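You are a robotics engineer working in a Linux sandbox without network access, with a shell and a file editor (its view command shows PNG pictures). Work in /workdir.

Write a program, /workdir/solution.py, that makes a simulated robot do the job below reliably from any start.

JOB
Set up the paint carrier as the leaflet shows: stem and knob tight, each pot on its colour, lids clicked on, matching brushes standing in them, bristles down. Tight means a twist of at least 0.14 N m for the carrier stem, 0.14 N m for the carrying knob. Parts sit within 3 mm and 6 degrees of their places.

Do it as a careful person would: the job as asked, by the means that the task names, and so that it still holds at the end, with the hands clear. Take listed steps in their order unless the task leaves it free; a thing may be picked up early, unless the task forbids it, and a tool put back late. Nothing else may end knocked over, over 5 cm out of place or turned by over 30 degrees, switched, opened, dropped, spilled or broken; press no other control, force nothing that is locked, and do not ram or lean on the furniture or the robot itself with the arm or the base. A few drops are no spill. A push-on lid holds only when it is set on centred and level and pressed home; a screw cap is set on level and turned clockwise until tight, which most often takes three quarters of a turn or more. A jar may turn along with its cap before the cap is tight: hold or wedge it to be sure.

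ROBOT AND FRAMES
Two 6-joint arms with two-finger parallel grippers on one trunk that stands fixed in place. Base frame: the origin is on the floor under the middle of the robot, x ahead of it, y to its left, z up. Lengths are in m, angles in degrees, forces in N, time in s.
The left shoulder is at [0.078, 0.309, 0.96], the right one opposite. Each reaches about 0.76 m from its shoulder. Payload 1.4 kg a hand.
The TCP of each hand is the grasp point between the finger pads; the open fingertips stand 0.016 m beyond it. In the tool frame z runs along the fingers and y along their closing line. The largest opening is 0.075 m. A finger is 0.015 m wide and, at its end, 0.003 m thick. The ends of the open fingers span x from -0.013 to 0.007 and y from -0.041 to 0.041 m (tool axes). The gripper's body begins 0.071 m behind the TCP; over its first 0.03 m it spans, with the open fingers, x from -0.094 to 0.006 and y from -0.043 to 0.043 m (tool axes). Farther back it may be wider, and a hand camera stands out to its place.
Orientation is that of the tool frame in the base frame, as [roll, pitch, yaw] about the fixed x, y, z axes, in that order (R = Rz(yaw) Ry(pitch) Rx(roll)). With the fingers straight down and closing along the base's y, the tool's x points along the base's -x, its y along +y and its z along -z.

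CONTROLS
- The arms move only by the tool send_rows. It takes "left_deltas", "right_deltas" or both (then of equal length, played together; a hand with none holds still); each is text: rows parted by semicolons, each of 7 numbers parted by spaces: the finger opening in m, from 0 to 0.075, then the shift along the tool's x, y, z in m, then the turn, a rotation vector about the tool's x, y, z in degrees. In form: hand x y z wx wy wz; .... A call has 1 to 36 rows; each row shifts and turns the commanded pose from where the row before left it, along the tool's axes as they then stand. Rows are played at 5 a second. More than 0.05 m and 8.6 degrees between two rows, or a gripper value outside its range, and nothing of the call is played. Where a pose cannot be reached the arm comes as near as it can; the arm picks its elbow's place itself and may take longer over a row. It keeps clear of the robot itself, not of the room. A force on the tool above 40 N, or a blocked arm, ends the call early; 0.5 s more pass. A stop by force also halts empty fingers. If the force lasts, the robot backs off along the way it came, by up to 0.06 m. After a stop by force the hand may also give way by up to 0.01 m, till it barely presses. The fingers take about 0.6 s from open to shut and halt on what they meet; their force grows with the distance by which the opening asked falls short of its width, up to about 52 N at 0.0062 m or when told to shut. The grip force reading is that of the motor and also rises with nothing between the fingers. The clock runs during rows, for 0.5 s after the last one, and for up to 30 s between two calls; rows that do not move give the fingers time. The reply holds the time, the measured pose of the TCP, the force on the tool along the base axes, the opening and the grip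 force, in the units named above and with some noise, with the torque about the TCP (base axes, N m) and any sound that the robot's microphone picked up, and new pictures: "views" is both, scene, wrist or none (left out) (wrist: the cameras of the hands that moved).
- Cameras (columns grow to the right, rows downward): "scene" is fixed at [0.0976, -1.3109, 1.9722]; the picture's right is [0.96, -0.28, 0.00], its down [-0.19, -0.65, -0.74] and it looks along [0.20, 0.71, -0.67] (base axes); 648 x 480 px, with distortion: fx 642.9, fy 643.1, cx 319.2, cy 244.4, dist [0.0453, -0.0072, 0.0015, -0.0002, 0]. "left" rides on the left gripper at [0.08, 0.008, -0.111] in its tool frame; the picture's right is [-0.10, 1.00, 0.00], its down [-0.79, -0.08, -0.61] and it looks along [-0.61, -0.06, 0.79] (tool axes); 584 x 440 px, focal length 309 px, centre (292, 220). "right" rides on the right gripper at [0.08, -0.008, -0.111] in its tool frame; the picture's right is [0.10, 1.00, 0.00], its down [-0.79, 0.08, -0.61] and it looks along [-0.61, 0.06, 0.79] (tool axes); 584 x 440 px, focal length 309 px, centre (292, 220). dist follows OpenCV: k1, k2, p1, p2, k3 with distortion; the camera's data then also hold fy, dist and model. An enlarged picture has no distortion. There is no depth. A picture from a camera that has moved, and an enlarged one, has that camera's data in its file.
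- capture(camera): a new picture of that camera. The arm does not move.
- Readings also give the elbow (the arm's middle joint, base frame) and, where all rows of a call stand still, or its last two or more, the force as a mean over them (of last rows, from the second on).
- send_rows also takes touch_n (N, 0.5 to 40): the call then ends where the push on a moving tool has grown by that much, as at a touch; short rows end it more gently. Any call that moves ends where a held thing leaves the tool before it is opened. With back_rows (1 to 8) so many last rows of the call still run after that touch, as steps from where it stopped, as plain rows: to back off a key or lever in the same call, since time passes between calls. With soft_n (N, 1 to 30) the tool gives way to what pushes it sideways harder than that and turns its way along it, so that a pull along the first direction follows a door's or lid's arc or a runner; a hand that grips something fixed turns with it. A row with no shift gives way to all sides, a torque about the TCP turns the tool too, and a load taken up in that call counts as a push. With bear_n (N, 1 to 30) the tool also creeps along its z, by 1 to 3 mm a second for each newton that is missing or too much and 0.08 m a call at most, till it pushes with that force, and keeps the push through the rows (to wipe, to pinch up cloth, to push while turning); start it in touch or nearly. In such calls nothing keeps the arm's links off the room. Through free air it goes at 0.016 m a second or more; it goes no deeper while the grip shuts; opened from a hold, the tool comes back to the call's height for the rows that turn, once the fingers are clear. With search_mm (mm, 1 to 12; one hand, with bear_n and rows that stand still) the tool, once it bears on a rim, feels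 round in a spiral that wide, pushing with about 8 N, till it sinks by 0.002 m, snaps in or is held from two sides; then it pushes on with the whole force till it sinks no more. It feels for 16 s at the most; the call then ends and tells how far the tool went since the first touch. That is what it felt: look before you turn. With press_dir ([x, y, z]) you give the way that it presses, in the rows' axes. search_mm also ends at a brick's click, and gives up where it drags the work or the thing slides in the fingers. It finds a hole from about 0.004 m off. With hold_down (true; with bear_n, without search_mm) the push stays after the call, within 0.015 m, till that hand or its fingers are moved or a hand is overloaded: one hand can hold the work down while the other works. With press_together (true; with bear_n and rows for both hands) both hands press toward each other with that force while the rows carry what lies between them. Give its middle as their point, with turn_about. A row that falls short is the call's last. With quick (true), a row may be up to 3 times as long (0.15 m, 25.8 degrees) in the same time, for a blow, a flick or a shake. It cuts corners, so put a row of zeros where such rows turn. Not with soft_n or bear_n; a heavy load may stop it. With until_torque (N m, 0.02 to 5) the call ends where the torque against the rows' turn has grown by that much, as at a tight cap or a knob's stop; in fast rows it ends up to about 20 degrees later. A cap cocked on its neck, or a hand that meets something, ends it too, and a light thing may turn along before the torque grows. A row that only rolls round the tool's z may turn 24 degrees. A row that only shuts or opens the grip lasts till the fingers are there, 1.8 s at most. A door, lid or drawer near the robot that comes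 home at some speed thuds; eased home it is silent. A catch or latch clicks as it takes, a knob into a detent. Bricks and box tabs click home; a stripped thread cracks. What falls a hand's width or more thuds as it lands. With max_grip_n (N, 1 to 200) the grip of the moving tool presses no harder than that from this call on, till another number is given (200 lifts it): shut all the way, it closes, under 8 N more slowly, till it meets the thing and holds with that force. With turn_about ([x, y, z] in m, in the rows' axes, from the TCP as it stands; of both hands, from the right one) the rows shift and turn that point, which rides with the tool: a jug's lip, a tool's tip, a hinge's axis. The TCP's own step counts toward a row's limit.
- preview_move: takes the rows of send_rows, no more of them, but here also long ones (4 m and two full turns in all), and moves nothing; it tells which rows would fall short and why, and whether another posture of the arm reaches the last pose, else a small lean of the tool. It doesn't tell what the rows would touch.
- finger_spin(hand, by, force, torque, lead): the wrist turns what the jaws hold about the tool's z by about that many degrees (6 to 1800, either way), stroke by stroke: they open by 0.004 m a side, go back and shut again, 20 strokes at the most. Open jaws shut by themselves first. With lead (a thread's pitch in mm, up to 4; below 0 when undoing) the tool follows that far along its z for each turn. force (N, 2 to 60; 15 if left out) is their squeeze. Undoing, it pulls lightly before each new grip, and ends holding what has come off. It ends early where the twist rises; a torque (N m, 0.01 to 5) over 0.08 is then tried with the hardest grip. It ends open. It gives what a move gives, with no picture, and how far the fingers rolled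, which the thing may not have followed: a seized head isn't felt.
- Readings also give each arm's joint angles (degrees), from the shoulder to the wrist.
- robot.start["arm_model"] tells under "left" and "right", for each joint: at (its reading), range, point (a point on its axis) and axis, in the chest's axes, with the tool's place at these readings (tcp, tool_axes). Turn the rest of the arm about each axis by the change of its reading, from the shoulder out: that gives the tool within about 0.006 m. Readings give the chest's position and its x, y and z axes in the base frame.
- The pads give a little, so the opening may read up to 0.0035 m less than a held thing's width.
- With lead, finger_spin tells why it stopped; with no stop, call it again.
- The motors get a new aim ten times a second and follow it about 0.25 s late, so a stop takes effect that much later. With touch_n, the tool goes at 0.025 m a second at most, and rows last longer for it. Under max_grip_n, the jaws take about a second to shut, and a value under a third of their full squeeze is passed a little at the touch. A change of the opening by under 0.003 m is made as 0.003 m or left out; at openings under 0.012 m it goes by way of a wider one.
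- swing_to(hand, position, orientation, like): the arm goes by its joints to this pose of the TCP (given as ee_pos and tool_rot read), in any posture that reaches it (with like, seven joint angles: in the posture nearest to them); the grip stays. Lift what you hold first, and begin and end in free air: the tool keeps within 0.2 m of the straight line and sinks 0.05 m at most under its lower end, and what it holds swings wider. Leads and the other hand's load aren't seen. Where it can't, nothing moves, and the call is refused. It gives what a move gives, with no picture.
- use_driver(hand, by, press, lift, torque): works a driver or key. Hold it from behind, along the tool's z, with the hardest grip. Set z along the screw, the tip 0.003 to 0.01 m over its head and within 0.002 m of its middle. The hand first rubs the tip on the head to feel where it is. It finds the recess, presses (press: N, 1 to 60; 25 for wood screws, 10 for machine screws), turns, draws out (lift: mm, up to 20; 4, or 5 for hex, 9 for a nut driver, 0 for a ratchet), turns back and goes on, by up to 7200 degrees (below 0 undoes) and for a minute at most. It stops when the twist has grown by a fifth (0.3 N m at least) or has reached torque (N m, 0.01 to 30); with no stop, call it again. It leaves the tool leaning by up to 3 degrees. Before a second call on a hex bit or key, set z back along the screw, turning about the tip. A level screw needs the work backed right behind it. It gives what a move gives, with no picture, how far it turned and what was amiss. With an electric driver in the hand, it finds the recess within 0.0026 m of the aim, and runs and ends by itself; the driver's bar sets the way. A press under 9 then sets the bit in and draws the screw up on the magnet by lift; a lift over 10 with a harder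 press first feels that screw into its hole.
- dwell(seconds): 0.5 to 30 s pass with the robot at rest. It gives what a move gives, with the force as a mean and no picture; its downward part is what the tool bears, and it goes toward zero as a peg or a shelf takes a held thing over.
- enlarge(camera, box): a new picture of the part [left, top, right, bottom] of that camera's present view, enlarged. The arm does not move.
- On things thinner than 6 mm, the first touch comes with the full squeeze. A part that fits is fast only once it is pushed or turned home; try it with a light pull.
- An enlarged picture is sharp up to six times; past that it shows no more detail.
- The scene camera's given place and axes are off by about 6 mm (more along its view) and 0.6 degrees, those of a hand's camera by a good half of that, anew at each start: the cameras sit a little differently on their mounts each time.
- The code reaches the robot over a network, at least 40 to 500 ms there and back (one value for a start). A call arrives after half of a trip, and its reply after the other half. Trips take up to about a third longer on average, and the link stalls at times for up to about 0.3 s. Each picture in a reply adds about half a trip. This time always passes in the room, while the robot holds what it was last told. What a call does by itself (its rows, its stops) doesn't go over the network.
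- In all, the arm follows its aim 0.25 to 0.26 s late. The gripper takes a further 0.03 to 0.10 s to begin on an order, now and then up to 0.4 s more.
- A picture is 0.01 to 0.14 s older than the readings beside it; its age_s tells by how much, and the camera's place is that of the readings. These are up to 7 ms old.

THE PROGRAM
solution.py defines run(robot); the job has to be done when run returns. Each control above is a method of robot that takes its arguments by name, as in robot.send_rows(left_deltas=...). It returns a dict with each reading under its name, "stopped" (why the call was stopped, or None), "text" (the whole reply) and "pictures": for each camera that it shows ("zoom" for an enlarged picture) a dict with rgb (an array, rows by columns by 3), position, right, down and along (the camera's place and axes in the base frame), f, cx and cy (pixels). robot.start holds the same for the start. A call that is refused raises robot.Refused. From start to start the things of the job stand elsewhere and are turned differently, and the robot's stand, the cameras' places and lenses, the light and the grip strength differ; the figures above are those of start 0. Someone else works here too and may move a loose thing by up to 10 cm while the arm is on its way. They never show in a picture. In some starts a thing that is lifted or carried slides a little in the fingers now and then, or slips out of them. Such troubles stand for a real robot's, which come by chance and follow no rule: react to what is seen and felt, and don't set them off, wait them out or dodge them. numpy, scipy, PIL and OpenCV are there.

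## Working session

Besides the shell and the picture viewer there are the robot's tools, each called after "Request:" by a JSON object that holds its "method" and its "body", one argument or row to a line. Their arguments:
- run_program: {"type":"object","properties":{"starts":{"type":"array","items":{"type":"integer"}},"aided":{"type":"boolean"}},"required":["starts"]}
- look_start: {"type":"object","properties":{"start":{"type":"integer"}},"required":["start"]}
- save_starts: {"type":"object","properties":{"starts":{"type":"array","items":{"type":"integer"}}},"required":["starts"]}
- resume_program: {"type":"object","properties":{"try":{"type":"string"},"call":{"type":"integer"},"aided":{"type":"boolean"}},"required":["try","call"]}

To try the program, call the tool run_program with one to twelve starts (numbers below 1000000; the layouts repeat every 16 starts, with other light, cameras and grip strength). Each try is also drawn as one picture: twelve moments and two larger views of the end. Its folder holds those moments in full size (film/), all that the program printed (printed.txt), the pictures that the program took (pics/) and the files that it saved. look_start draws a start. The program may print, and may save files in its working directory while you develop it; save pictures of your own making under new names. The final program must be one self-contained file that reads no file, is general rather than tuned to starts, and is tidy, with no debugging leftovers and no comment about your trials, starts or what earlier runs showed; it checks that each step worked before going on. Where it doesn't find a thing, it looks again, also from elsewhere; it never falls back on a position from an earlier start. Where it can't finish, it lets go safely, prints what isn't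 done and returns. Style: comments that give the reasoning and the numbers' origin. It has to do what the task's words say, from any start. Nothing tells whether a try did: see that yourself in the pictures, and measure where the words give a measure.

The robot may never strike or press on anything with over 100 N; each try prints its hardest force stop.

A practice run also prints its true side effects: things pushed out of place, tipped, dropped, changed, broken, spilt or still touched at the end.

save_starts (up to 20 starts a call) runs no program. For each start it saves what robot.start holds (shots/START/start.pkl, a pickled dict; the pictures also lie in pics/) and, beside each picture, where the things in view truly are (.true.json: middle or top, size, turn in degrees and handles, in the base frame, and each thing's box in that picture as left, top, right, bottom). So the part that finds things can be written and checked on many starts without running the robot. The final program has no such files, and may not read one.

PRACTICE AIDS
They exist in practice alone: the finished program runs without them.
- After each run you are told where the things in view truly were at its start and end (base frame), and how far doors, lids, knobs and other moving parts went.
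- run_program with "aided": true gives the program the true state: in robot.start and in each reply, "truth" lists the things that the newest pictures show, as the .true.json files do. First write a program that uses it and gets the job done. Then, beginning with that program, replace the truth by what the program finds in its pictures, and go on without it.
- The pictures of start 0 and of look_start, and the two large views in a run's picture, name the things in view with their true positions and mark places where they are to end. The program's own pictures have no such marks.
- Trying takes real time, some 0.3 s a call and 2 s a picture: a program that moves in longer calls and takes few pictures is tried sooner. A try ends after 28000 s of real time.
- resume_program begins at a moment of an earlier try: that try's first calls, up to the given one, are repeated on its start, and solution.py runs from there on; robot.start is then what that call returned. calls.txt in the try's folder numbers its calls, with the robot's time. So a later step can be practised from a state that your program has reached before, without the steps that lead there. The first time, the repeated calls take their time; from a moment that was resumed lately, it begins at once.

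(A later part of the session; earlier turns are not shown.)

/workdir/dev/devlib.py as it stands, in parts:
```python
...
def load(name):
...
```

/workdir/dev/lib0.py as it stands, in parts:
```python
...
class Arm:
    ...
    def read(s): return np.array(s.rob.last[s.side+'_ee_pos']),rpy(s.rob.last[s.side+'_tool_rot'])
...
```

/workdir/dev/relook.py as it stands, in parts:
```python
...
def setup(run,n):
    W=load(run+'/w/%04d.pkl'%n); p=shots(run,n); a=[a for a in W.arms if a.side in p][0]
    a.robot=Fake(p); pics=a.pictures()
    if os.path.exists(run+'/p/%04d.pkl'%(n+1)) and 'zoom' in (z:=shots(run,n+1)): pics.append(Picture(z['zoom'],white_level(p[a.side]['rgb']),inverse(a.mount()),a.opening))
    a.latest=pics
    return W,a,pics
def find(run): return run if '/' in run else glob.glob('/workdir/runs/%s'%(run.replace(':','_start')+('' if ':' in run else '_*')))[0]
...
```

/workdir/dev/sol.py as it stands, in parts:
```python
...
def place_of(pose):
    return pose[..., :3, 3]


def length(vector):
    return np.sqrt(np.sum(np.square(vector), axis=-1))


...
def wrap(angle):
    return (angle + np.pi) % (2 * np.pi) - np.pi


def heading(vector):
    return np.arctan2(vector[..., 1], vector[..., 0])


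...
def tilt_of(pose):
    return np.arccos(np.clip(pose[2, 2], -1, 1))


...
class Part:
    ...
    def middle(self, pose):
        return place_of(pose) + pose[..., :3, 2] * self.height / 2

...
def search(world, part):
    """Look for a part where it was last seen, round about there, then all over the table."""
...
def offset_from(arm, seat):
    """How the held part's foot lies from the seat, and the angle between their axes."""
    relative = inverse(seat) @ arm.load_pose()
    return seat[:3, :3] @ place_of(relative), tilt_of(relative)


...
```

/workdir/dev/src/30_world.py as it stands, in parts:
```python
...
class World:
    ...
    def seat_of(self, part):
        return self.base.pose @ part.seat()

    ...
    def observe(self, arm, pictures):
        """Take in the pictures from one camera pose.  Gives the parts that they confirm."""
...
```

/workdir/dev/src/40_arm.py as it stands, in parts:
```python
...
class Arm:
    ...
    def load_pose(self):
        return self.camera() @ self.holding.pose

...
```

Request:
{"method": "run_program", "body": {
  "starts": [0,4],
  "aided": true
}}

```text
start 0: the program ran to its end; ended at 833 s after 420 calls; force stops 0; side effects: none; picture: runs/019_start0/film.png
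truly, at the start (base frame, m): carrier base middle [0.454, -0.054, 0.761], turned -156.0 degrees; red pot middle [0.629, 0.321, 0.771], turned 7.0 degrees; red stubby brush middle [0.546, -0.308, 0.756], turned -91.0 degrees; yellow pot middle [0.494, 0.157, 0.771], turned -90.0 degrees; yellow stubby brush middle [0.545, -0.404, 0.756], turned -91.0 degrees; green pot middle [0.599, 0.243, 0.771], turned -90.0 degrees; green stubby brush middle [0.547, -0.26, 0.756], turned -91.0 degrees; blue pot middle [0.494, 0.329, 0.771], turned -90.0 degrees; blue stubby brush middle [0.546, -0.356, 0.756], turned -91.0 degrees; purple pot middle [0.599, 0.157, 0.771], turned -90.0 degrees; purple stubby brush middle [0.544, -0.452, 0.756], turned -91.0 degrees; funnel lid middle [0.389, 0.329, 0.752], turned 90.0 degrees; funnel lid middle [0.389, 0.243, 0.752], turned 90.0 degrees; funnel lid middle [0.389, 0.157, 0.752], turned 90.0 degrees; funnel lid middle [0.386, -0.267, 0.752], turned 89.0 degrees; funnel lid middle [0.425, -0.367, 0.752], turned -161.0 degrees
truly, at the end (base frame, m): carrier base middle [0.441, -0.029, 0.761], turned 118.0 degrees; red pot middle [0.629, 0.321, 0.771], turned 7.0 degrees; red stubby brush middle [0.546, -0.308, 0.756], turned -91.0 degrees; yellow pot middle [0.494, 0.157, 0.771], turned -90.0 degrees; yellow stubby brush middle [0.545, -0.404, 0.756], turned -91.0 degrees; green pot middle [0.599, 0.243, 0.771], turned -90.0 degrees; green stubby brush middle [0.547, -0.26, 0.756], turned -91.0 degrees; blue pot middle [0.494, 0.329, 0.771], turned -90.0 degrees; blue stubby brush middle [0.546, -0.356, 0.756], turned -91.0 degrees; purple pot middle [0.599, 0.157, 0.771], turned -90.0 degrees; purple stubby brush middle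 [0.544, -0.452, 0.756], turned -91.0 degrees; funnel lid middle [0.389, 0.329, 0.752], turned 90.0 degrees; funnel lid middle [0.389, 0.243, 0.752], turned 90.0 degrees; funnel lid middle [0.389, 0.157, 0.752], turned 90.0 degrees; funnel lid middle [0.386, -0.267, 0.752], turned 89.0 degrees; funnel lid middle [0.425, -0.367, 0.752], turned -161.0 degrees
Setback: a move was stopped: stopped in row 25 (right hand): the held thing left the tool; the commanded pose is now the measured one
Setback: a move was stopped: stopped in row 12 (right hand): the held thing left the tool; the commanded pose is now the measured one
Setback: a move was stopped: stopped in row 18 (right hand): the held thing left the tool; the commanded pose is now the measured one
Setback: a move was stopped: stopped in row 27 (right hand): the held thing left the tool; the commanded pose is now the measured one
Setback: a move was stopped: stopped in row 20 (right hand): the held thing left the tool; the commanded pose is now the measured one
Setback: a move was stopped: stopped in row 21 (right hand): the held thing left the tool; the commanded pose is now the measured one
Not done: knob, red pot, yellow pot, green pot, blue pot, purple pot, lid, lid, lid, lid, lid, red brush, yellow brush, green brush, blue brush, purple brush

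start 4: the program ran to its end; ended at 2243 s after 1044 calls; force stops 0; side effects: carrier lid3 is still touched; picture: runs/019_start4/film.png
truly, at the start (base frame, m): carrier base middle [0.375, -0.043, 0.761], turned -179.0 degrees; red pot middle [0.448, 0.359, 0.771], turned -89.0 degrees; red stubby brush middle [0.421, -0.309, 0.756], turned -97.0 degrees; yellow pot middle [0.347, 0.185, 0.771], turned -89.0 degrees; yellow stubby brush middle [0.409, -0.404, 0.756], turned -97.0 degrees; green pot middle [0.413, 0.274, 0.771], turned 118.0 degrees; green stubby brush middle [0.426, -0.261, 0.756], turned -97.0 degrees; blue pot middle [0.343, 0.357, 0.771], turned -89.0 degrees; blue stubby brush middle [0.415, -0.356, 0.756], turned -97.0 degrees; purple pot middle [0.421, 0.19, 0.771], turned 161.0 degrees; purple stubby brush middle [0.403, -0.452, 0.756], turned -97.0 degrees; funnel lid middle [0.238, 0.354, 0.752], turned 91.0 degrees; funnel lid middle [0.24, 0.268, 0.752], turned 91.0 degrees; funnel lid middle [0.242, 0.182, 0.752], turned 91.0 degrees; funnel lid middle [0.265, -0.251, 0.752], turned 83.0 degrees; funnel lid middle [0.255, -0.337, 0.752], turned 83.0 degrees
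truly, at the end (base frame, m): carrier base middle [0.373, -0.042, 0.761], turned 172.0 degrees; red pot middle [0.383, 0.025, 0.779], turned -173.0 degrees; red stubby brush middle [0.421, -0.309, 0.756], turned -97.0 degrees; yellow pot middle [0.312, -0.013, 0.779], turned -115.0 degrees; yellow stubby brush middle [0.409, -0.404, 0.756], turned -97.0 degrees; green pot middle [0.326, -0.091, 0.779], turned 16.0 degrees; green stubby brush middle [0.426, -0.261, 0.756], turned -97.0 degrees; blue pot middle [0.405, -0.102, 0.779], turned 144.0 degrees; blue stubby brush middle [0.415, -0.356, 0.756], turned -97.0 degrees; purple pot middle [0.441, -0.03, 0.779], turned 165.0 degrees; purple stubby brush middle [0.403, -0.452, 0.756], turned -97.0 degrees; funnel lid middle [0.238, 0.354, 0.752], turned 91.0 degrees; funnel lid middle [0.24, 0.268, 0.752], turned 91.0 degrees; funnel lid middle [0.242, 0.182, 0.752], turned 91.0 degrees; funnel lid middle [0.222, -0.487, 0.977], turned -10.0 degrees; funnel lid middle [0.255, -0.337, 0.752], turned 83.0 degrees
Setback: the left hand has no room or reach for this grip on the blue pot
Setback: the yellow pot is not seen in the fingers
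Setback: not seen in place: lid
Setback: the lid is nowhere to be seen
Setback: the lid is nowhere to be seen
Setback: the lid is nowhere to be seen
Setback: the lid is nowhere to be seen
Not done: lid, lid, lid, lid, lid, red brush, yellow brush, green brush, blue brush, purple brush
```

```bash
cd /workdir; grep -v "look \|height" runs/019_start0/notes.txt | cut -c1-150 | head -100
```

```text
[67 111s] MOVE 0.0 stem left None lean 40 turn 0.0 None
[79 127s] held [-0.53 -2.69  0.05 -0.01  0.39  0.95] 0.027
[87 136s] line_up [ 0.94  0.17 18.63] 0.3618299917369586
[89 136s] line_up [ 0.73  0.15 18.89] 0.11914978022194722
[93 139s] line_up [ 0.57  0.4  17.78] 0.289792396772731
[94 142s] lower 10.0 [-1.19  1.17 10.2 ] [-0.38  0.47  0.54] -0.74
[95 144s] lower 3.5 [ 1.7  -1.02  7.23] [-1.04  0.46  5.07] -0.74
[96 161s]    ! {'the left tool went since the first touch': [-0.0001, 0.0, -0.0008]}
[98 161s] in [ 7.63 -5.42 10.91]
[119 177s] line_up [ 2.39 -0.11 20.91] 1.4390786776271154
[124 181s] line_up [-0.24  0.6  17.37] 0.46376872643492834
[125 184s] lower 10.0 [-1.18  0.43 11.3 ] [ 1.47 -1.24 -0.23] -1.31
[126 186s] lower 3.5 [ 1.76 -2.12  7.47] [-1.22  0.79  4.14] -1.31
[127 188s]    ! {'stopped': 'stopped in row 3 (left hand): it sank and bears again, or is held from two sides; the commanded pose is now the measured 
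[129 188s] in [ 4.48 -3.78  2.29]
[131 190s] gauge stem [-0.42  0.09  0.71] 0.3 0.82
[131 190s] swing right 160.0 10.000000000000028
[140 210s] gauge stem [ 1.7  -1.87 -1.72] 0.5 0.75
[142 218s] stroke [-2.7 -3.9  2.3] [ 0.3  -0.06  0.04] 0.0266 [-1.89  0.95 -3.19]
[147 227s] gauge stem [ 2.64  1.81 -3.75] 0.9 0.71
[149 235s] stroke [-2.4 -2.3  4.7] [ 0.34 -0.43  0.07] 0.0266 [-1.82  1.67 -0.12]
[153 243s] gauge stem unseen 0.36470588235294116
[155 250s] stroke [-3.5 -2.2  2.9] [ 0.25 -0.32  0.1 ] 0.0266 [-3.43  2.16 -1.72]
[161 261s] gauge stem [1.49 0.39 4.25] 2.1 0.79
[163 269s] stroke [-4.5 -3.3  5.5] [ 0.29 -0.16  0.04] 0.0266 [-3.48  2.37 -6.58]
[169 280s] gauge stem [2.92 2.76 4.43] 0.7 0.81
[171 287s] stroke [-1.6 -1.6  3.8] [0.07 0.03 0.05] 0.027 [-3.11  1.99 -0.85]
[176 297s] gauge stem [1.08 1.21 3.53] 0.7 0.84
[178 304s] stroke [-4.6 -4.1  4.2] [ 0.42 -0.33  0.07] 0.027 [-2.84  1.78  0.38]
[184 315s] gauge stem [2.48 1.96 3.54] 0.6 0.88
[186 322s] stroke [ 2.1 -0.3  7.4] [ 0.11 -0.09  0.33] 0.027 [-1.98  0.91 -1.4 ]
[191 332s] gauge stem [3.05 1.56 1.34] 0.8 0.82
[193 339s]    ! {'stopped': 'stopped in row 25 (right hand): the held thing left the tool; the commanded pose is now the measured one'}
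[193 339s] SETBACK a move was stopped: stopped in row 25 (right hand): the held thing left the tool; the commanded pose is now the measured one
[196 343s] swing right 160.0 10.000000000000028
[201 353s] gauge stem [-1.32  1.58 -7.94] 0.9 0.84
[203 361s] stroke [-2.  -1.2  3.1] [ 0.13 -0.33  0.34] 0.0266 [-1.38  1.02 -9.91]
[207 369s] gauge stem [-0.23  0.79 -0.69] 1.0 0.90
[209 376s] stroke [0.9 1.6 4.3] [-0.38  0.24  0.26] 0.027 [ 2.87  5.8  -8.18]
[214 388s] gauge stem unseen 0.19540229885057472
[216 395s] stroke [-2.1 -0.2  4. ] [-0.2   0.03  0.41] 0.027 [-0.04  2.36 -6.94]
[219 402s] gauge stem [ 0.    0.01 -0.65] 1.0 0.83
[221 410s] stroke [-1.3 -0.7  3.6] [-0.18 -0.02  0.37] 0.027 [-0.61  4.08 -8.98]
[223 411s] gauge stem [0.02 0.34 0.29] 0.3 0.82
[223 411s] MOVE 0.1 knob right None lean 10 turn 0.0 None
[233 423s] held [ 1.9  -7.64 -0.12 -3.58  0.21  3.09] 0.0388
[242 434s] line_up [ 0.21 -1.84 18.  ] 0.20308749804013668
[250 442s] line_up [ 0.61  0.68 20.26] 0.5977614431868793
[257 449s] line_up [-0.44 -0.44 17.8 ] 0.12012133741228144
[258 451s] lower 10.0 [-0.31 -0.17 12.92] [3.85 1.79 5.42] -0.89
[259 467s]    ! {'stopped': 'stopped in row 3 (right hand): it sank and bears again, or is held from two sides; the commanded pose is now the measured
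[261 467s] in [-0.65  0.05  6.46]
[263 469s] gauge knob [ 0.21 -0.4   7.61] 0.2 1.00
[263 469s] swing right 160.0 10.000000000000028
[268 479s] gauge knob [ 0.73 -0.29  5.75] 0.3 0.96
[270 487s] stroke [ 1.5 -0.8  7.6] [-0.03  0.14  0.07] 0.0388 [-0.54  1.62  0.58]
[275 497s] gauge knob [0.79 5.21 9.09] 1.2 0.93
[277 504s] stroke [3.8 0.4 8.4] [-0.13  0.19  0.03] 0.0388 [-0.35  0.67 -4.29]
[282 514s] gauge knob [-1.16  3.14  7.05] 0.5 0.96
[284 522s] stroke [-3.1 -2.1  4.6] [-0.05  0.02  0.06] 0.0388 [-0.31  0.27 -3.01]
[289 532s] gauge knob [-0.42  5.47  6.43] 1.2 0.93
[291 539s] stroke [3.3 0.4 9.1] [-0.1   0.12  0.08] 0.0391 [-0.94  1.36  0.78]
[295 548s] gauge knob [1.62 4.83 7.55] 1.3 0.90
[297 555s] stroke [ 0.2 -0.6  5.6] [-0.14  0.13  0.04] 0.0388 [-1.15  1.51 -1.36]
[301 564s] gauge knob [1.36 4.82 6.68] 1.2 0.89
[303 571s] stroke [-2.5 -1.7  3.1] [-0.13  0.02  0.04] 0.0388 [-0.13  0.18 -3.63]
[307 580s] gauge knob [-0.46  5.05  6.33] 1.0 0.91
[309 587s] stroke [-1.9 -2.7  4.6] [-0.12  0.15  0.08] 0.0391 [-1.48  0.93 -1.82]
[314 597s] gauge knob [-0.03  5.48  5.6 ] 1.2 0.86
[316 605s] stroke [1.7 0.6 8.9] [-0.14  0.19  0.06] 0.0388 [-1.48  1.47  0.81]
[321 614s] gauge knob [0.09 6.19 6.06] 1.7 0.86
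[323 622s] stroke [-1.1 -1.7  3.9] [-0.15  0.2   0.03] 0.0388 [-1.83  1.54 -1.85]
[327 631s] gauge knob [1.34 5.04 5.55] 1.5 0.94
[329 638s] stroke [-1.  -2.4  5.4] [-0.08  0.1   0.06] 0.0388 [-0.98  1.02  0.4 ]
[335 650s] gauge knob [0.68 6.6  6.34] 2.0 0.86
[337 657s] stroke [-2.8 -2.9  5.7] [-0.08  0.15  0.11] 0.0388 [-1.26  1.11 -4.48]
[342 667s] gauge knob [-0.98  8.21  5.96] 2.7 0.80
[344 675s] stroke [-1.2 -1.9  4.9] [-0.05  0.03  0.07] 0.0384 [-0.79  0.9   0.92]
[348 683s] gauge knob [0.68 6.41 5.77] 2.4 0.91
[350 691s] stroke [-3.4 -2.6  4.3] [-0.07  0.    0.04] 0.0388 [-0.81  0.39 -2.59]
[355 701s] gauge knob [-0.67  7.36  2.69] 2.6 0.85
[357 709s] stroke [-2.2 -3.2  3.4] [ 0.13 -0.07  0.51] 0.0384 [-1.31  0.37 -2.11]
[362 719s] gauge knob unseen 0.2702702702702703
[364 723s]    ! {'stopped': 'stopped in row 12 (right hand): the held thing left the tool; the commanded pose is now the measured one'}
[364 723s] SETBACK a move was stopped: stopped in row 12 (right hand): the held thing left the tool; the commanded pose is now the measured one
[366 726s] swing right 160.0 10.000000000000028
[372 734s] gauge knob [ 3.   -1.18 -1.79] 1.1 0.91
[374 740s]    ! {'stopped': 'stopped in row 18 (right hand): the held thing left the tool; the commanded pose is now the measured one'}
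[374 740s] SETBACK a move was stopped: stopped in row 18 (right hand): the held thing left the tool; the commanded pose is now the measured one
[377 744s] swing right 160.0 10.000000000000028
[383 754s] gauge knob [ 2.48 -0.66 -0.07] 1.1 0.97
[385 762s]    ! {'stopped': 'stopped in row 27 (right hand): the held thing left the tool; the commanded pose is now the measured one'}
[385 762s] SETBACK a move was stopped: stopped in row 27 (right hand): the held thing left the tool; the commanded pose is now the measured one
[388 765s] swing right 160.0 10.000000000000028
[398 781s] gauge knob [-0.67 -0.35 -7.25] 0.3 0.96
[400 788s] stroke [-4.7 -2.3  0.7] [ 0.05 -0.03  0.42] 0.0391 [ -2.09   1.09 -10.33]
[404 797s] gauge knob [-2.45  3.14 -0.82] 1.3 0.97
[406 804s]    ! {'stopped': 'stopped in row 20 (right hand): the held thing left the tool; the commanded pose is now the measured one'}
[406 804s] SETBACK a move was stopped: stopped in row 20 (right hand): the held thing left the tool; the commanded pose is now the measured one
[409 808s] swing right 160.0 10.000000000000028
```

```bash
cd /workdir; grep END runs/019_start*/notes.txt; grep -v "look \|height" runs/019_start4/notes.txt | cut -c1-130 | head -190
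```

```text
runs/019_start0/notes.txt:[420 833s] END real 769
runs/019_start4/notes.txt:[1044 2242s] END real 2304
[113 231s] MOVE 0.0 stem left None lean 10 turn 0.0 None
[125 249s] held [ 0.35  0.18 -0.29  1.03  0.42  0.01] 0.0267
[134 263s] line_up [ 1.3   0.34 16.13] 0.43912335147720644
[140 270s] line_up [-0.17  0.97 18.61] 0.2308448723781755
[148 281s] line_up [-0.77  1.71 16.56] 0.2107789096585583
[152 286s] line_up [ 0.43  0.4  17.38] 0.14985232553073954
[153 289s] lower 10.0 [ 0.71  0.03 12.07] [-0.86  0.75 -0.02] -0.62
[154 292s] lower 3.5 [0.09 0.71 4.73] [ 0.43 -0.56  0.08] -0.62
[156 292s] in [-0.01 -0.03  5.  ]
[158 294s] gauge stem [0.81 0.64 4.06] 0.7 0.70
[158 294s] swing right 160.0 10.000000000000028
[164 314s] gauge stem [ 0.9  -0.46 -0.49] 0.4 0.91
[166 322s] stroke [-1.1 -3.4  5.1] [ 0.18 -0.04  0.01] 0.0268 [-1.42  2.05  2.43]
[170 333s] gauge stem [2.29 0.42 3.66] 0.1 0.84
[172 341s] stroke [-0.8  0.8  4.2] [-0.4   0.07  0.02] 0.0268 [-1.04  0.65 -6.68]
[176 351s] gauge stem [ 2.2  -1.27  4.79] 0.3 0.88
[178 359s] stroke [2.1 1.5 6.7] [-0.22  0.09  0.02] 0.0267 [-0.82  0.99 -2.4 ]
[182 369s] gauge stem [ 0.44 -1.39  4.66] 1.9 0.70
[184 377s] stroke [0.5 1.  6.6] [-0.23  0.08  0.04] 0.0267 [-0.88  0.57 -2.46]
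[188 388s] gauge stem [ 1.74 -1.55  1.55] 0.4 0.69
[190 396s] stroke [-1.8 -3.4  4.5] [ 0.15 -0.24  0.03] 0.0267 [-1.11  1.64  1.31]
[194 406s] gauge stem [ 2.48 -0.84  3.66] 0.4 0.81
[196 414s] stroke [-0.6  0.6  2.1] [-0.21  0.07  0.05] 0.0268 [-1.03  0.41 -3.37]
[201 425s] gauge stem [ 0.71 -2.57  1.43] 0.5 0.90
[203 433s] stroke [1.9 0.4 7.5] [-0.02 -0.02  0.37] 0.0268 [-1.07  0.16  0.76]
[208 445s] gauge stem [ 2.66 -2.19  3.22] 0.5 0.79
[210 453s] stroke [-1.6 -2.4  3.8] [-0.16  0.    0.33] 0.0268 [ -2.08   1.61 -10.73]
[212 454s] gauge stem [-0.06  0.2   0.05] 0.3 0.82
[212 454s] MOVE 1.6 knob right None lean -25 turn 0.0 None
[223 471s] held [ 1.77 -3.15  1.04 -1.06 -1.45 -0.67] 0.0387
[234 488s] line_up [ 1.34 -1.68 16.81] 2.8417251842150195
[240 496s] line_up [ 1.73 -0.01 18.61] 1.0955932414699658
[244 500s] line_up [ 0.13  0.62 17.79] 1.6131652097338567
[245 504s] lower 10.0 [ 0.71  0.22 11.83] [-0.11 -0.36  1.28] -0.36
[246 506s] lower 6.5 [-0.41  1.13  7.05] [ 2.03 -0.54  3.7 ] -0.36
[248 506s] in [-0.16  1.57  6.83]
[250 509s] gauge knob [-0.15 -0.14  6.14] 0.5 1.00
[250 509s] swing right 160.0 10.000000000000028
[257 526s] gauge knob [-2.34 -1.68 -0.04] 1.0 0.99
[259 534s] stroke [1.7 1.9 7.5] [-0.05 -0.03  0.02] 0.0391 [-0.11  1.19  3.65]
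[264 546s] gauge knob [ 1.26 -4.13  9.69] 1.1 0.96
[266 554s] stroke [-1.8 -2.5  2. ] [-0.01 -0.01  0.07] 0.0387 [ 0.35  1.02 -8.1 ]
[271 566s] gauge knob [ 0.87 -4.83  7.34] 1.3 0.93
[273 574s] stroke [-3.1 -0.6  3.6] [-0.07 -0.06  0.07] 0.0389 [-0.09  1.38 -2.86]
[278 586s] gauge knob [ 0.91 -3.88  5.98] 1.1 0.94
[280 594s] stroke [-2.1 -1.9  3.7] [-0.02 -0.06  0.02] 0.0391 [ 0.43  1.31 -0.92]
[285 605s] gauge knob [ 1.69 -4.31  7.25] 1.2 0.94
[287 614s] stroke [-0.5 -2.1  4.3] [ 0.   -0.06  0.02] 0.0387 [-0.35  1.51 -3.27]
[291 624s] gauge knob [ 1.39 -5.54  8.54] 1.5 0.90
[293 632s] stroke [1.6 1.5 8.3] [-0.09 -0.01  0.02] 0.0386 [ 0.12  1.36 -1.78]
[298 644s] gauge knob [ 1.02 -5.55  6.25] 1.4 0.85
[300 652s] stroke [ 1.7 -0.2  7.5] [ 0.   -0.01  0.06] 0.039 [-0.14  1.78 -0.14]
[305 664s] gauge knob [ 0.32 -3.24  4.1 ] 1.0 0.91
[307 672s] stroke [-1.3 -1.2  6.4] [-0.15  0.07  0.05] 0.0389 [-0.83  1.95 -0.34]
[312 684s] gauge knob [ 0.45 -3.87  2.92] 1.2 0.87
[314 692s] stroke [2.4 1.9 7.4] [-0.2   0.11  0.06] 0.0385 [-0.22  1.02 -1.25]
[319 704s] gauge knob [ 1.4  -5.48  6.44] 1.6 0.94
[321 713s] stroke [1.5 2.1 5.2] [-0.16  0.03  0.03] 0.0389 [-0.56  1.22 -4.16]
[326 724s] gauge knob [ 1.49 -4.02  4.93] 1.0 0.88
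[328 733s] stroke [1.  0.3 8.3] [-0.11  0.02  0.03] 0.0389 [-0.75  1.76 -0.01]
[333 744s] gauge knob [ 0.82 -1.19  3.5 ] 0.3 0.88
[335 753s] stroke [-2.  -2.6  4.9] [-0.02 -0.02  0.07] 0.0386 [-0.32  1.5  -0.09]
[340 764s] gauge knob [ 0.61 -3.47  3.68] 0.9 0.88
[342 773s] stroke [-2.2 -1.5  5.2] [ 0.02 -0.01  0.08] 0.0387 [-0.5   1.86 -1.82]
[347 784s] gauge knob [ 0.46 -1.69  2.5 ] 0.5 0.91
[349 792s] stroke [-2.6 -1.8  3.4] [0.   0.   0.24] 0.039 [-1.44  2.04 -4.37]
[354 804s] gauge knob [ 0.9  -1.81  1.39] 0.7 0.91
[356 812s] stroke [2.  1.8 5.3] [ 0.   -0.02  0.3 ] 0.0391 [-0.89  1.74 -9.61]
[358 814s] gauge knob [-0.26 -0.37 -0.48] 0.5 1.00
[358 814s] MOVE 0.7 purple pot left 4 lean 15 turn 0.0 None
[371 839s] held [ 0.2   0.31  1.13 -1.17  1.18 -0.23] 0.0465
[381 853s] line_up [-0.13  0.19 19.46] 0.16414673374197614
[382 856s] lower 12.0 [ 0.88 -0.67 14.93] [-2.14  1.64  0.26] -0.77
[383 859s] lower -0.5 [ 0.53  0.21 -0.09] [0.29 0.34 1.09] -0.77
[385 859s] in [ 0.05  0.68 -0.3 ]
[387 862s] gauge purple pot [ 0.46 -0.47 -1.1 ] 0.7 0.89
[390 874s] MOVE 0.8 blue pot left 3 lean 15 turn 0.0 None
[400 891s] held [ 0.23  0.38  1.14 -1.43  0.92 -1.62] 0.0465
[411 914s] line_up [ 0.04 -3.58 17.33] 2.2454100976728473
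[419 924s] line_up [ 1.47  1.6  21.12] 0.5281121202384204
[426 934s] line_up [ 0.04 -0.33 18.72] 0.42551939253630827
[427 937s] lower 12.0 [-0.89 -0.36 11.92] [ 1.86 -2.38  0.11] -0.55
[428 940s] lower -0.5 [-0.37 -0.59  6.96] [ 1.47 -1.1  12.79] -0.55
[429 957s]    ! {'the left tool went since the first touch': [-0.0003, -0.0008, 0.0001]}
[431 957s] in [ 0.33 -3.23  7.74]
[432 960s] SETBACK the left hand has no room or reach for this grip on the blue pot
[441 976s] lower 1.0 [ 0.27 -1.89  3.7 ] [-1.35  2.84  0.29] -1.05
[442 979s] lower -1.0 [-1.26  1.68 -1.05] [ 0.09 -0.72  0.28] -1.05
[443 980s] lower -3.0 [-0.71  0.93 -3.6 ] [-0.81  2.18  0.42] -1.05
[444 982s] lower -5.0 [-0.17 -0.19 -4.88] [-1.87  3.31  1.96] -1.05
[448 989s] MOVE 0.9 blue pot right 3 lean 0 turn 0.0 None
[459 1011s] held [ 0.19  0.08  0.09 -1.2  -0.52  1.29] 0.0471
[467 1023s] line_up [ 0.36  0.25 19.11] 0.24217363359665853
[468 1027s] lower 12.0 [ 0.91 -0.83 14.09] [-0.51 -0.25  0.61] -0.48
[469 1030s] lower -0.5 [-0.23 -0.05 -0.66] [-2.47 -1.21  0.71] -0.48
[471 1030s] in [ 0.65 -0.72 -1.3 ]
[473 1033s] gauge blue pot [-0.48 -1.05 -2.05] 0.9 0.68
[473 1033s] MOVE 0.7 red pot left 0 lean 45 turn 0.0 None
[487 1055s] held [-0.35  1.08  0.27  0.94  1.38 -2.29] 0.0472
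[496 1069s] line_up [ 0.1  -0.59 19.58] 0.5711644596843802
[497 1073s] lower 12.0 [ 0.21 -1.68 12.68] [-1.86  0.92  0.47] 0.3
[498 1075s] lower -0.5 [-0.09 -0.54 -0.33] [-0.57  0.35  2.39] 0.3
[500 1075s] in [ 0.74 -1.05 -0.55]
[502 1078s] gauge red pot [-0.92 -1.24 -0.35] 0.8 0.84
[502 1078s] MOVE 0.9 green pot left 2 lean 15 turn 0.0 None
[514 1096s] held [-0.57  0.51 -1.64  0.13  1.04  0.02] 0.0465
[524 1113s] line_up [ 0.96  1.41 18.87] 0.2704752068432946
[532 1124s] line_up [ 0.12  0.47 19.63] 0.15922395181129034
[533 1127s] lower 12.0 [-0.55 -0.7  13.33] [ 0.37 -0.13  0.48] -0.09
[534 1130s] lower -0.5 [-0.45 -1.47 -0.04] [ 0.07 -0.35  0.97] -0.09
[536 1130s] in [-1.4  -1.31 -0.41]
[538 1133s] gauge green pot [-0.75  0.2  -1.15] 0.9 0.89
[538 1133s] MOVE 0.6 yellow pot left 1 lean 45 turn 0.0 None
[552 1154s] held [-0.46  0.4   0.02 -0.36  0.75 -0.4 ] 0.0472
[563 1171s] line_up [ 0.83  0.01 19.54] 0.894516308677138
[568 1177s] line_up [ 0.14  0.51 19.69] 0.42484530327159375
[569 1181s] lower 12.0 [ 0.53  0.09 13.81] [-0.1  -0.17  1.48] -1.28
[570 1184s] lower -0.5 [ 11.91 -15.41  13.06] [-3.5   4.13 11.36] -1.28
[571 1188s]    ! {'stopped': 'stopped in row 3 (left hand): it sank and bears again, or is held from two sides; the commanded pose
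[575 1188s] SETBACK the yellow pot is not seen in the fingers
[582 1204s] lower 1.0 [ 3.34 -4.72  5.67] [-1.05  3.08  5.92] 1.9
[586 1211s] MOVE 0.7 yellow pot left 1 lean 45 turn 0.0 None
[601 1229s] held [ 0.55  1.27  0.07  0.73  0.58 -2.2 ] 0.0472
[612 1244s] line_up [-0.08 -0.31 19.98] 0.8880556335896467
[613 1247s] lower 12.0 [ 0.12  0.22 13.96] [-1.49  0.85  4.33] 0.03
[614 1254s]    ! {'stopped': 'stopped in row 3 (left hand): it sank and bears again, or is held from two sides; the commanded pose
[616 1254s] in [ 1.23 -1.26 -0.42]
[618 1257s] gauge yellow pot [-0.55  0.22 -0.28] 0.6 0.85
[618 1257s] MOVE 1.6 lid right 4 lean 10 turn 0.0 None
[632 1281s] held [-0.12 -0.28 -0.21 -1.51 -0.25  1.05] 0.0533
[643 1297s] line_up [-1.57 -0.76 15.68] 0.7022942073857193
[646 1300s] line_up [-0.63 -0.2  16.55] 0.018075751934372865
[647 1304s] lower 9.0 [ 0.42  0.17 11.97] [-2.15 -1.74  0.56] -0.43
[648 1307s] lower 1.1 [0.92 0.29 0.96] [0.29 0.37 0.58] -0.43
[650 1307s] in [0.42 0.19 1.06]
[651 1310s] push 20 [-2.31 -1.03  7.46] 
[654 1314s] gauge lid [ 0.71 -0.73  0.59] 0.0 0.99
[659 1323s] push 22 [ 1.45  0.96 10.32] 
[661 1327s] push 28 [ 1.68  0.8  11.92] 
[663 1332s] push 34 [-1.12 -1.13 12.5 ] 
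[666 1336s] gauge lid unseen 0.16
[668 1340s] gauge lid unseen None
[671 1351s] gauge lid unseen None
[674 1363s] gauge lid unseen None
[677 1376s] gauge lid unseen 0.1891891891891892
[680 1388s] gauge lid unseen 0.27586206896551724
[683 1399s] SETBACK not seen in place: lid
[773 1609s] SETBACK the lid is nowhere to be seen
[863 1818s] SETBACK the lid is nowhere to be seen
[953 2027s] SETBACK the lid is nowhere to be seen
[1043 2236s] SETBACK the lid is nowhere to be seen
[1044 2242s] END real 2304
```

```bash
cd /workdir; grep "look" runs/019_start0/notes.txt | awk '{print $4}' | tr '\n' ' ' | cut -c100-400; echo; grep "look" runs/019_start4/notes.txt | awk '{print $4}' | tr '\n' ' ' | cut -c350-700; python dev/relook.py 019:0 92z 97z 339 019:4 425b 430
```

```text
8 81 86 88 92 97 101 104 107 110 118 123 128 131 134 136 145 152 158 166 174 181 189 198 200 206 212 219 223 225 228 232 235 241 249 256 260 263 265 267 273 280 287 294 300 306 312 319 326 332 340 347 353 360 368 370 379 381 390 392 394 403 411 413 

361 364 370 373 380 384 387 390 393 396 399 402 410 418 425 430 436 447 451 454 458 461 466 470 473 476 479 482 486 489 495 499 502 504 507 513 516 523 531 535 538 540 543 546 551 554 562 567 572 574 579 585 588 591 594 600 603 611 615 618 621 624 627 631 634 642 645 649 654 656 666 668 671 674 677 680 683 686 688 690 692 694 696 698 700 702 704 706
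92 ['stem', 'base', 'lid', 'lid', 'green brush', 'red brush', 'blue brush'] miss []
97 ['stem', 'base', 'lid', 'lid', 'green brush', 'red brush', 'blue brush'] miss []Traceback (most recent call last):
  File "/workdir/dev/relook.py", line 18, in <module>
    n=int(arg.rstrip('zblr')); W,a,pics=setup(run,n)
                                        ~~~~~^^^^^^^
  File "/workdir/dev/relook.py", line 8, in setup
    W=load(run+'/w/%04d.pkl'%n); p=shots(run,n); a=[a for a in W.arms if a.side in p][0]
  File "/workdir/dev/devlib.py", line 41, in load
    b=open(name,'rb').read(); W=pickle.loads(zlib.decompress(b) if b[0]==0x78 else b); W.ground.points=Ground().points
      ~~~~^^^^^^^^^^^
FileNotFoundError: [Errno 2] No such file or directory: '/workdir/runs/019_start0/w/0339.pkl'
```

```bash
cd /workdir; cat > dev/cmp.py <<'E'
# held part vs base: estimate against truth
import sys; sys.path.insert(0,'/workdir/dev')
from relook import *
import re
sol.trace=lambda *a:None
for arg in sys.argv[1:]:
    run=find(arg); log=pickle.load(open(run+'/log.pkl','rb')); L=open(run+'/notes.txt').read().split('\n')
    for l,nx in zip(L,L[1:]):
        if ' look ' in l and re.search('\] (line_up|in) ',nx):
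            n=int(l.split()[3]); W,a,pics=setup(run,n); W.observe(a,pics); p=a.holding
            T=log[n][2]['truth']; b=[t for t in T if 'base' in t['name']][0]; m=p.middle(a.load_pose())+(.007*a.load_pose()[:3,2] if p.kind=='stem' else 0)
            rel=m-place_of(W.base.pose); c=np.array(b['centre'])-.021*UP
            t=min(T,key=lambda t:length(t['centre']-c-rel))
            print(n,str(p),nx.split()[2],'est off',offset_from(a,W.seat_of(p))[0]/MM,'tilt %.1f'%(tilt_of(a.load_pose())/DEG),'| mid err',(rel-(t['centre']-c))/MM if p.kind in t['name'] else '-','true tilt',t['tilt'] if p.kind in t['name'] else '-','base yaw err %.1f'%(wrap(heading(W.base.pose[:3,0])-b['yaw']*DEG+np.pi/2)/DEG), 'base',(place_of(W.base.pose)+.74*UP-c)/MM)
E
python -W ignore dev/cmp.py 019:0 019:4;  python dev/relook.py 019:0 92z 97z 340 019:4 425b 430
```

```text
86 stem line_up est off [ 0.94  0.17 18.63] tilt 0.4 | mid err - true tilt - base yaw err 0.3 base [-12.13   7.16   0.  ]
88 stem line_up est off [ 0.73  0.15 18.89] tilt 0.1 | mid err - true tilt - base yaw err 0.3 base [-12.17   7.15   0.  ]
92 stem line_up est off [ 0.57  0.4  17.78] tilt 0.3 | mid err - true tilt - base yaw err 0.3 base [-12.21   7.1    0.  ]
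97 stem in est off [ 7.63 -5.42 10.91] tilt 6.3 | mid err - true tilt - base yaw err 0.5 base [-13.32   7.09   0.  ]
118 stem line_up est off [ 2.39 -0.11 20.91] tilt 1.4 | mid err - true tilt - base yaw err 0.2 base [-12.51   7.79   0.  ]
123 stem line_up est off [-0.24  0.6  17.37] tilt 0.5 | mid err - true tilt - base yaw err 0.2 base [-12.49   7.84   0.  ]
128 stem in est off [ 4.48 -3.78  2.29] tilt 1.3 | mid err - true tilt - base yaw err 0.2 base [-12.46   7.89   0.  ]
241 knob line_up est off [ 0.21 -1.84 18.  ] tilt 0.2 | mid err - true tilt - base yaw err 0.4 base [-11.3    3.62   0.  ]
249 knob line_up est off [ 0.61  0.68 20.26] tilt 0.6 | mid err - true tilt - base yaw err 0.4 base [-11.44   3.81   0.  ]
256 knob line_up est off [-0.44 -0.44 17.8 ] tilt 0.1 | mid err - true tilt - base yaw err 0.4 base [-11.51   3.9    0.  ]
260 knob in est off [-0.65  0.05  6.46] tilt 6.4 | mid err - true tilt - base yaw err 0.4 base [-11.46   4.82   0.  ]
133 stem line_up est off [ 1.3   0.34 16.13] tilt 0.4 | mid err [ 0.25 -0.03 -0.87] true tilt 0 base yaw err 0.2 base [3.17 0.11 0.  ]
139 stem line_up est off [-0.17  0.97 18.61] tilt 0.2 | mid err [ 0.68  0.1  -0.39] true tilt 1 base yaw err 0.2 base [3.17 0.15 0.  ]
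147 stem line_up est off [-0.77  1.71 16.56] tilt 0.2 | mid err [ 0.35 -0.42 -0.44] true tilt 0 base yaw err 0.2 base [3.17 0.17 0.  ]
151 stem line_up est off [ 0.43  0.4  17.38] tilt 0.1 | mid err [ 0.43 -0.72 -0.62] true tilt 1 base yaw err 0.2 base [3.19 0.2  0.  ]
155 stem in est off [-0.01 -0.03  5.  ] tilt 0.6 | mid err [ 0.78 -0.53 -0.01] true tilt 1 base yaw err 0.2 base [3.2  0.21 0.  ]
233 knob line_up est off [ 1.34 -1.68 16.81] tilt 2.8 | mid err - true tilt - base yaw err 0.3 base [ 3.71 -0.04  0.  ]
239 knob line_up est off [ 1.73 -0.01 18.61] tilt 1.1 | mid err - true tilt - base yaw err 0.4 base [3.63 0.05 0.  ]
243 knob line_up est off [ 0.13  0.62 17.79] tilt 1.6 | mid err - true tilt - base yaw err 0.4 base [3.61 0.1  0.  ]
247 knob in est off [-0.16  1.57  6.83] tilt 2.1 | mid err - true tilt - base yaw err 0.4 base [3.58 0.12 0.  ]
380 purple pot line_up est off [-0.13  0.19 19.46] tilt 0.2 | mid err [ 0.82 -0.04 -0.54] true tilt 1 base yaw err 0.0 base [4.18 0.27 0.  ]
384 purple pot in est off [ 0.05  0.68 -0.3 ] tilt 0.4 | mid err [ 0.81  0.46 -2.3 ] true tilt 1 base yaw err 0.0 base [4.18 0.27 0.  ]
410 blue pot line_up est off [ 0.04 -3.58 17.33] tilt 2.2 | mid err [  3.13 -11.24  -7.69] true tilt 1 base yaw err 0.1 base [4.19 0.31 0.  ]
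418 blue pot line_up est off [ 1.47  1.6  21.12] tilt 0.5 | mid err [  3.41 -10.48  -6.88] true tilt 3 base yaw err 0.2 base [4.21 0.27 0.  ]
425 blue pot line_up est off [ 0.04 -0.33 18.72] tilt 0.4 | mid err [  4.27 -11.43  -8.28] true tilt 3 base yaw err 0.2 base [4.22 0.22 0.  ]
430 blue pot in est off [ 0.33 -3.23  7.74] tilt 1.6 | mid err [  4.89 -13.81  -9.27] true tilt 3 base yaw err 0.2 base [4.21 0.27 0.  ]
466 blue pot line_up est off [ 0.36  0.25 19.11] tilt 0.2 | mid err [ 0.68  0.3  -1.89] true tilt 1 base yaw err 0.3 base [ 7.13 -5.51  0.  ]
470 blue pot in est off [ 0.65 -0.72 -1.3 ] tilt 0.3 | mid err [ 0.78 -0.51 -2.3 ] true tilt 2 base yaw err 0.3 base [ 7.08 -5.55  0.  ]
495 red pot line_up est off [ 0.1  -0.59 19.58] tilt 0.6 | mid err [ 0.   -1.03 -0.42] true tilt 1 base yaw err 0.3 base [ 7.08 -5.46  0.  ]
499 red pot in est off [ 0.74 -1.05 -0.55] tilt 1.6 | mid err [ 0.48 -1.02 -0.56] true tilt 1 base yaw err 0.3 base [ 7.06 -5.46  0.  ]
523 green pot line_up est off [ 0.96  1.41 18.87] tilt 0.3 | mid err [-1.06 -1.86 -1.13] true tilt 0 base yaw err 0.3 base [ 7.08 -5.44  0.  ]
531 green pot line_up est off [ 0.12  0.47 19.63] tilt 0.2 | mid err [-0.91 -1.74 -1.37] true tilt 1 base yaw err 0.3 base [ 7.08 -5.46  0.  ]
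535 green pot in est off [-1.4  -1.31 -0.41] tilt 0.4 | mid err [-1.25 -2.35 -2.41] true tilt 1 base yaw err 0.3 base [ 7.04 -5.33  0.  ]
562 yellow pot line_up est off [ 0.83  0.01 19.54] tilt 0.9 | mid err [-0.37 -0.92  0.54] true tilt 1 base yaw err 0.3 base [ 7.08 -5.34  0.  ]
567 yellow pot line_up est off [ 0.14  0.51 19.69] tilt 0.4 | mid err [-0.16 -1.22  0.69] true tilt 1 base yaw err 0.3 base [ 7.09 -5.33  0.  ]
611 yellow pot line_up est off [-0.08 -0.31 19.98] tilt 0.9 | mid err [-0.08  0.06  0.98] true tilt 1 base yaw err 0.0 base [ 11.13 -10.1    0.  ]
615 yellow pot in est off [ 1.23 -1.26 -0.42] tilt 4.3 | mid err [ 0.84 -2.49 -1.5 ] true tilt 0 base yaw err 0.1 base [11.04 -9.85  0.  ]
642 lid line_up est off [-1.57 -0.76 15.68] tilt 0.7 | mid err [ 0.42  1.44 -1.32] true tilt 1 base yaw err 0.3 base [10.75 -9.53  0.  ]
645 lid line_up est off [-0.63 -0.2  16.55] tilt 0.0 | mid err [ 1.28  0.95 -1.45] true tilt 1 base yaw err 0.3 base [10.7  -9.57  0.  ]
649 lid in est off [0.42 0.19 1.06] tilt 0.2 | mid err [ 1.3   1.34 -1.94] true tilt 0 base yaw err 0.3 base [10.67 -9.58  0.  ]
92 ['stem', 'base', 'lid', 'lid', 'green brush', 'red brush', 'blue brush'] miss []
97 ['stem', 'base', 'lid', 'lid', 'green brush', 'red brush', 'blue brush'] miss []
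340 ['base', 'purple pot', 'green pot', 'lid'] miss []
425 ['blue pot', 'base', 'purple brush'] miss []
430 ['blue pot', 'base'] miss []
```

View /workdir/dev/m.png

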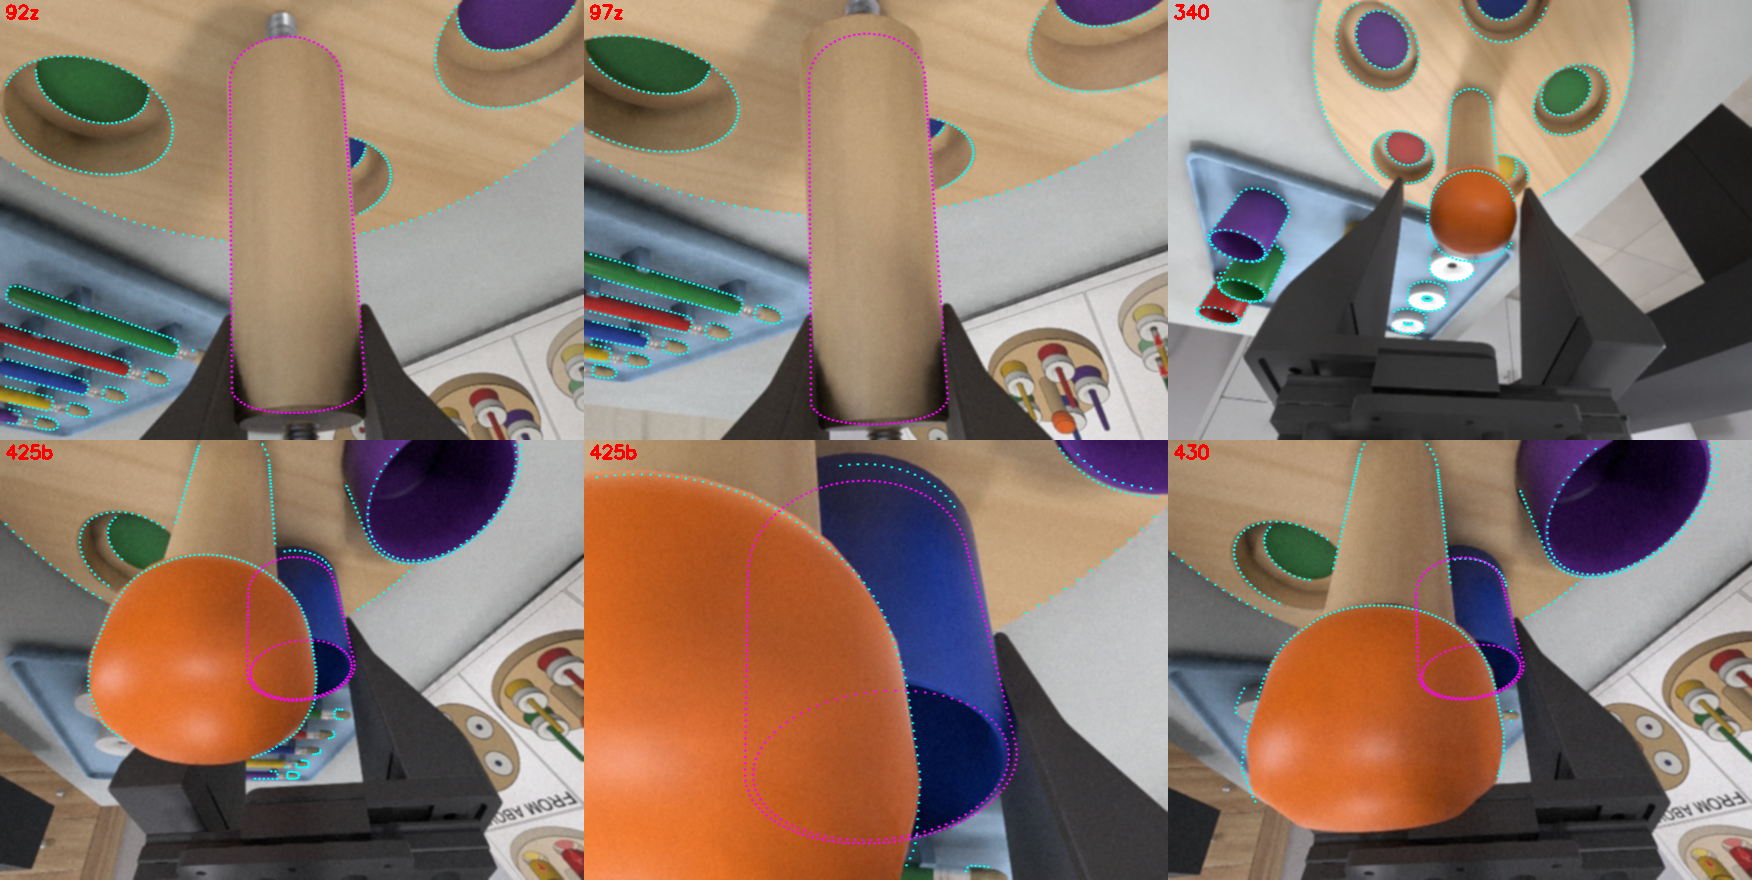

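```bash
cd /workdir; cat > dev/tru.py <<'E'
import sys,pickle,glob
run=glob.glob('/workdir/runs/'+sys.argv[1].replace(':','_start'))[0]; log=pickle.load(open(run+'/log.pkl','rb'))
for n in range(int(sys.argv[2]),int(sys.argv[3])+1):
    c,k,r=log[n]
    if c!='send_rows': continue
    s='left' if 'left_deltas' in k else 'right'
    print(n,r[s+'_ee_pos'],r[s+'_opening'],r.get(s+'_mean force',r[s+'_contact_force']),[(t['centre'],t['tilt']) for t in r.get('truth',[]) if any(x in t['name'] for x in sys.argv[4:]) and t['centre'][2]>.757])
E
python dev/tru.py 019:4 566 571 'yellow pot' base; python dev/tru.py 019:4 610 617 'yellow pot' base;  python dev/tru.py 019:4 647 665 lid;  python dev/relook.py 019:4 567b 572 611b 666r
```

```text
566 [0.3133, -0.0089, 0.8152] 0.0472 [0.07, 0.38, -1.28] [([0.373, -0.042, 0.761], 0), ([0.312, -0.011, 0.798], 1)]
569 [0.3138, -0.0086, 0.809] 0.0472 [-0.1, -0.17, 1.48] [([0.373, -0.042, 0.761], 0), ([0.312, -0.012, 0.793], 2)]
570 [0.3228, -0.022, 0.8078] 0.0467 [-3.5, 4.13, 11.36] [([0.373, -0.042, 0.761], 0), ([0.317, -0.02, 0.799], 17)]
571 [0.3228, -0.0215, 0.798] 0.0465 [-0.5, 1.04, 6.95] [([0.373, -0.042, 0.761], 0), ([0.317, -0.017, 0.788], 21)]
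610 [0.3148, -0.0111, 0.8136] 0.0472 [0.33, -0.4, 0.03] [([0.373, -0.042, 0.761], 0), ([0.312, -0.013, 0.798], 1)]
613 [0.3152, -0.0098, 0.8077] 0.0472 [-1.49, 0.85, 4.33] [([0.373, -0.042, 0.761], 0), ([0.313, -0.012, 0.793], 1)]
614 [0.3171, -0.0141, 0.7883] 0.0469 [-1.46, 1.03, 6.57] [([0.373, -0.042, 0.761], 0), ([0.313, -0.013, 0.78], 0)]
617 [0.3168, -0.014, 0.7881] 0.0619 [-0.11, 0.12, 0.66] [([0.373, -0.042, 0.761], 0), ([0.312, -0.013, 0.779], 0)]
647 [0.4384, -0.0288, 0.8304] 0.0533 [-2.15, -1.74, 0.56] [([0.439, -0.031, 0.815], 0)]
648 [0.4388, -0.0285, 0.8193] 0.0533 [0.29, 0.37, 0.58] [([0.439, -0.031, 0.804], 0)]
651 [0.4389, -0.0283, 0.8171] 0.0533 [-2.31, -1.03, 7.46] [([0.44, -0.03, 0.802], 0)]
652 [0.4392, -0.0275, 0.8186] 0.0533 [-3.4, -1.6, -0.2] [([0.44, -0.03, 0.803], 0)]
653 [0.4389, -0.027, 0.819] 0.0663 [-2.76, -1.86, 0.2] [([0.44, -0.03, 0.803], 0)]
655 [0.4426, -0.0239, 0.849] 0.0533 [-3.8, -3.3, -0.5] [([0.444, -0.027, 0.833], 0)]
657 [0.4424, -0.026, 0.8311] 0.0533 [-0.5, 0.4, 1.1] [([0.443, -0.028, 0.815], 0)]
658 [0.4421, -0.0261, 0.8265] 0.0533 [-3.8, -3.2, 3.3] [([0.443, -0.028, 0.811], 9)]
659 [0.4405, -0.0264, 0.8216] 0.0532 [1.45, 0.96, 10.32] [([0.442, -0.029, 0.807], 11)]
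660 [0.4407, -0.0253, 0.8236] 0.0532 [-2.2, -2.3, -0.4] [([0.442, -0.029, 0.807], 11)]
661 [0.4402, -0.0255, 0.821] 0.0532 [1.68, 0.8, 11.92] [([0.442, -0.029, 0.806], 11)]
662 [0.4418, -0.025, 0.8239] 0.0532 [-3.1, -2.8, 0.7] [([0.443, -0.028, 0.808], 11)]
663 [0.4406, -0.0261, 0.8202] 0.0532 [-1.12, -1.13, 12.5] [([0.442, -0.029, 0.806], 11)]
664 [0.442, -0.0257, 0.8234] 0.0532 [-2.6, -1.7, 0.1] [([0.443, -0.029, 0.807], 11)]
665 [0.4416, -0.0257, 0.8404] 0.0532 [0.9, 0.6, -1.3] [([0.443, -0.029, 0.823], 11)]
567 ['yellow pot', 'base', 'lid', 'lid'] miss []
572 ['base', 'lid', 'lid'] miss []
611 ['yellow pot', 'base', 'lid', 'lid'] miss []
666 [] miss ['base']
```

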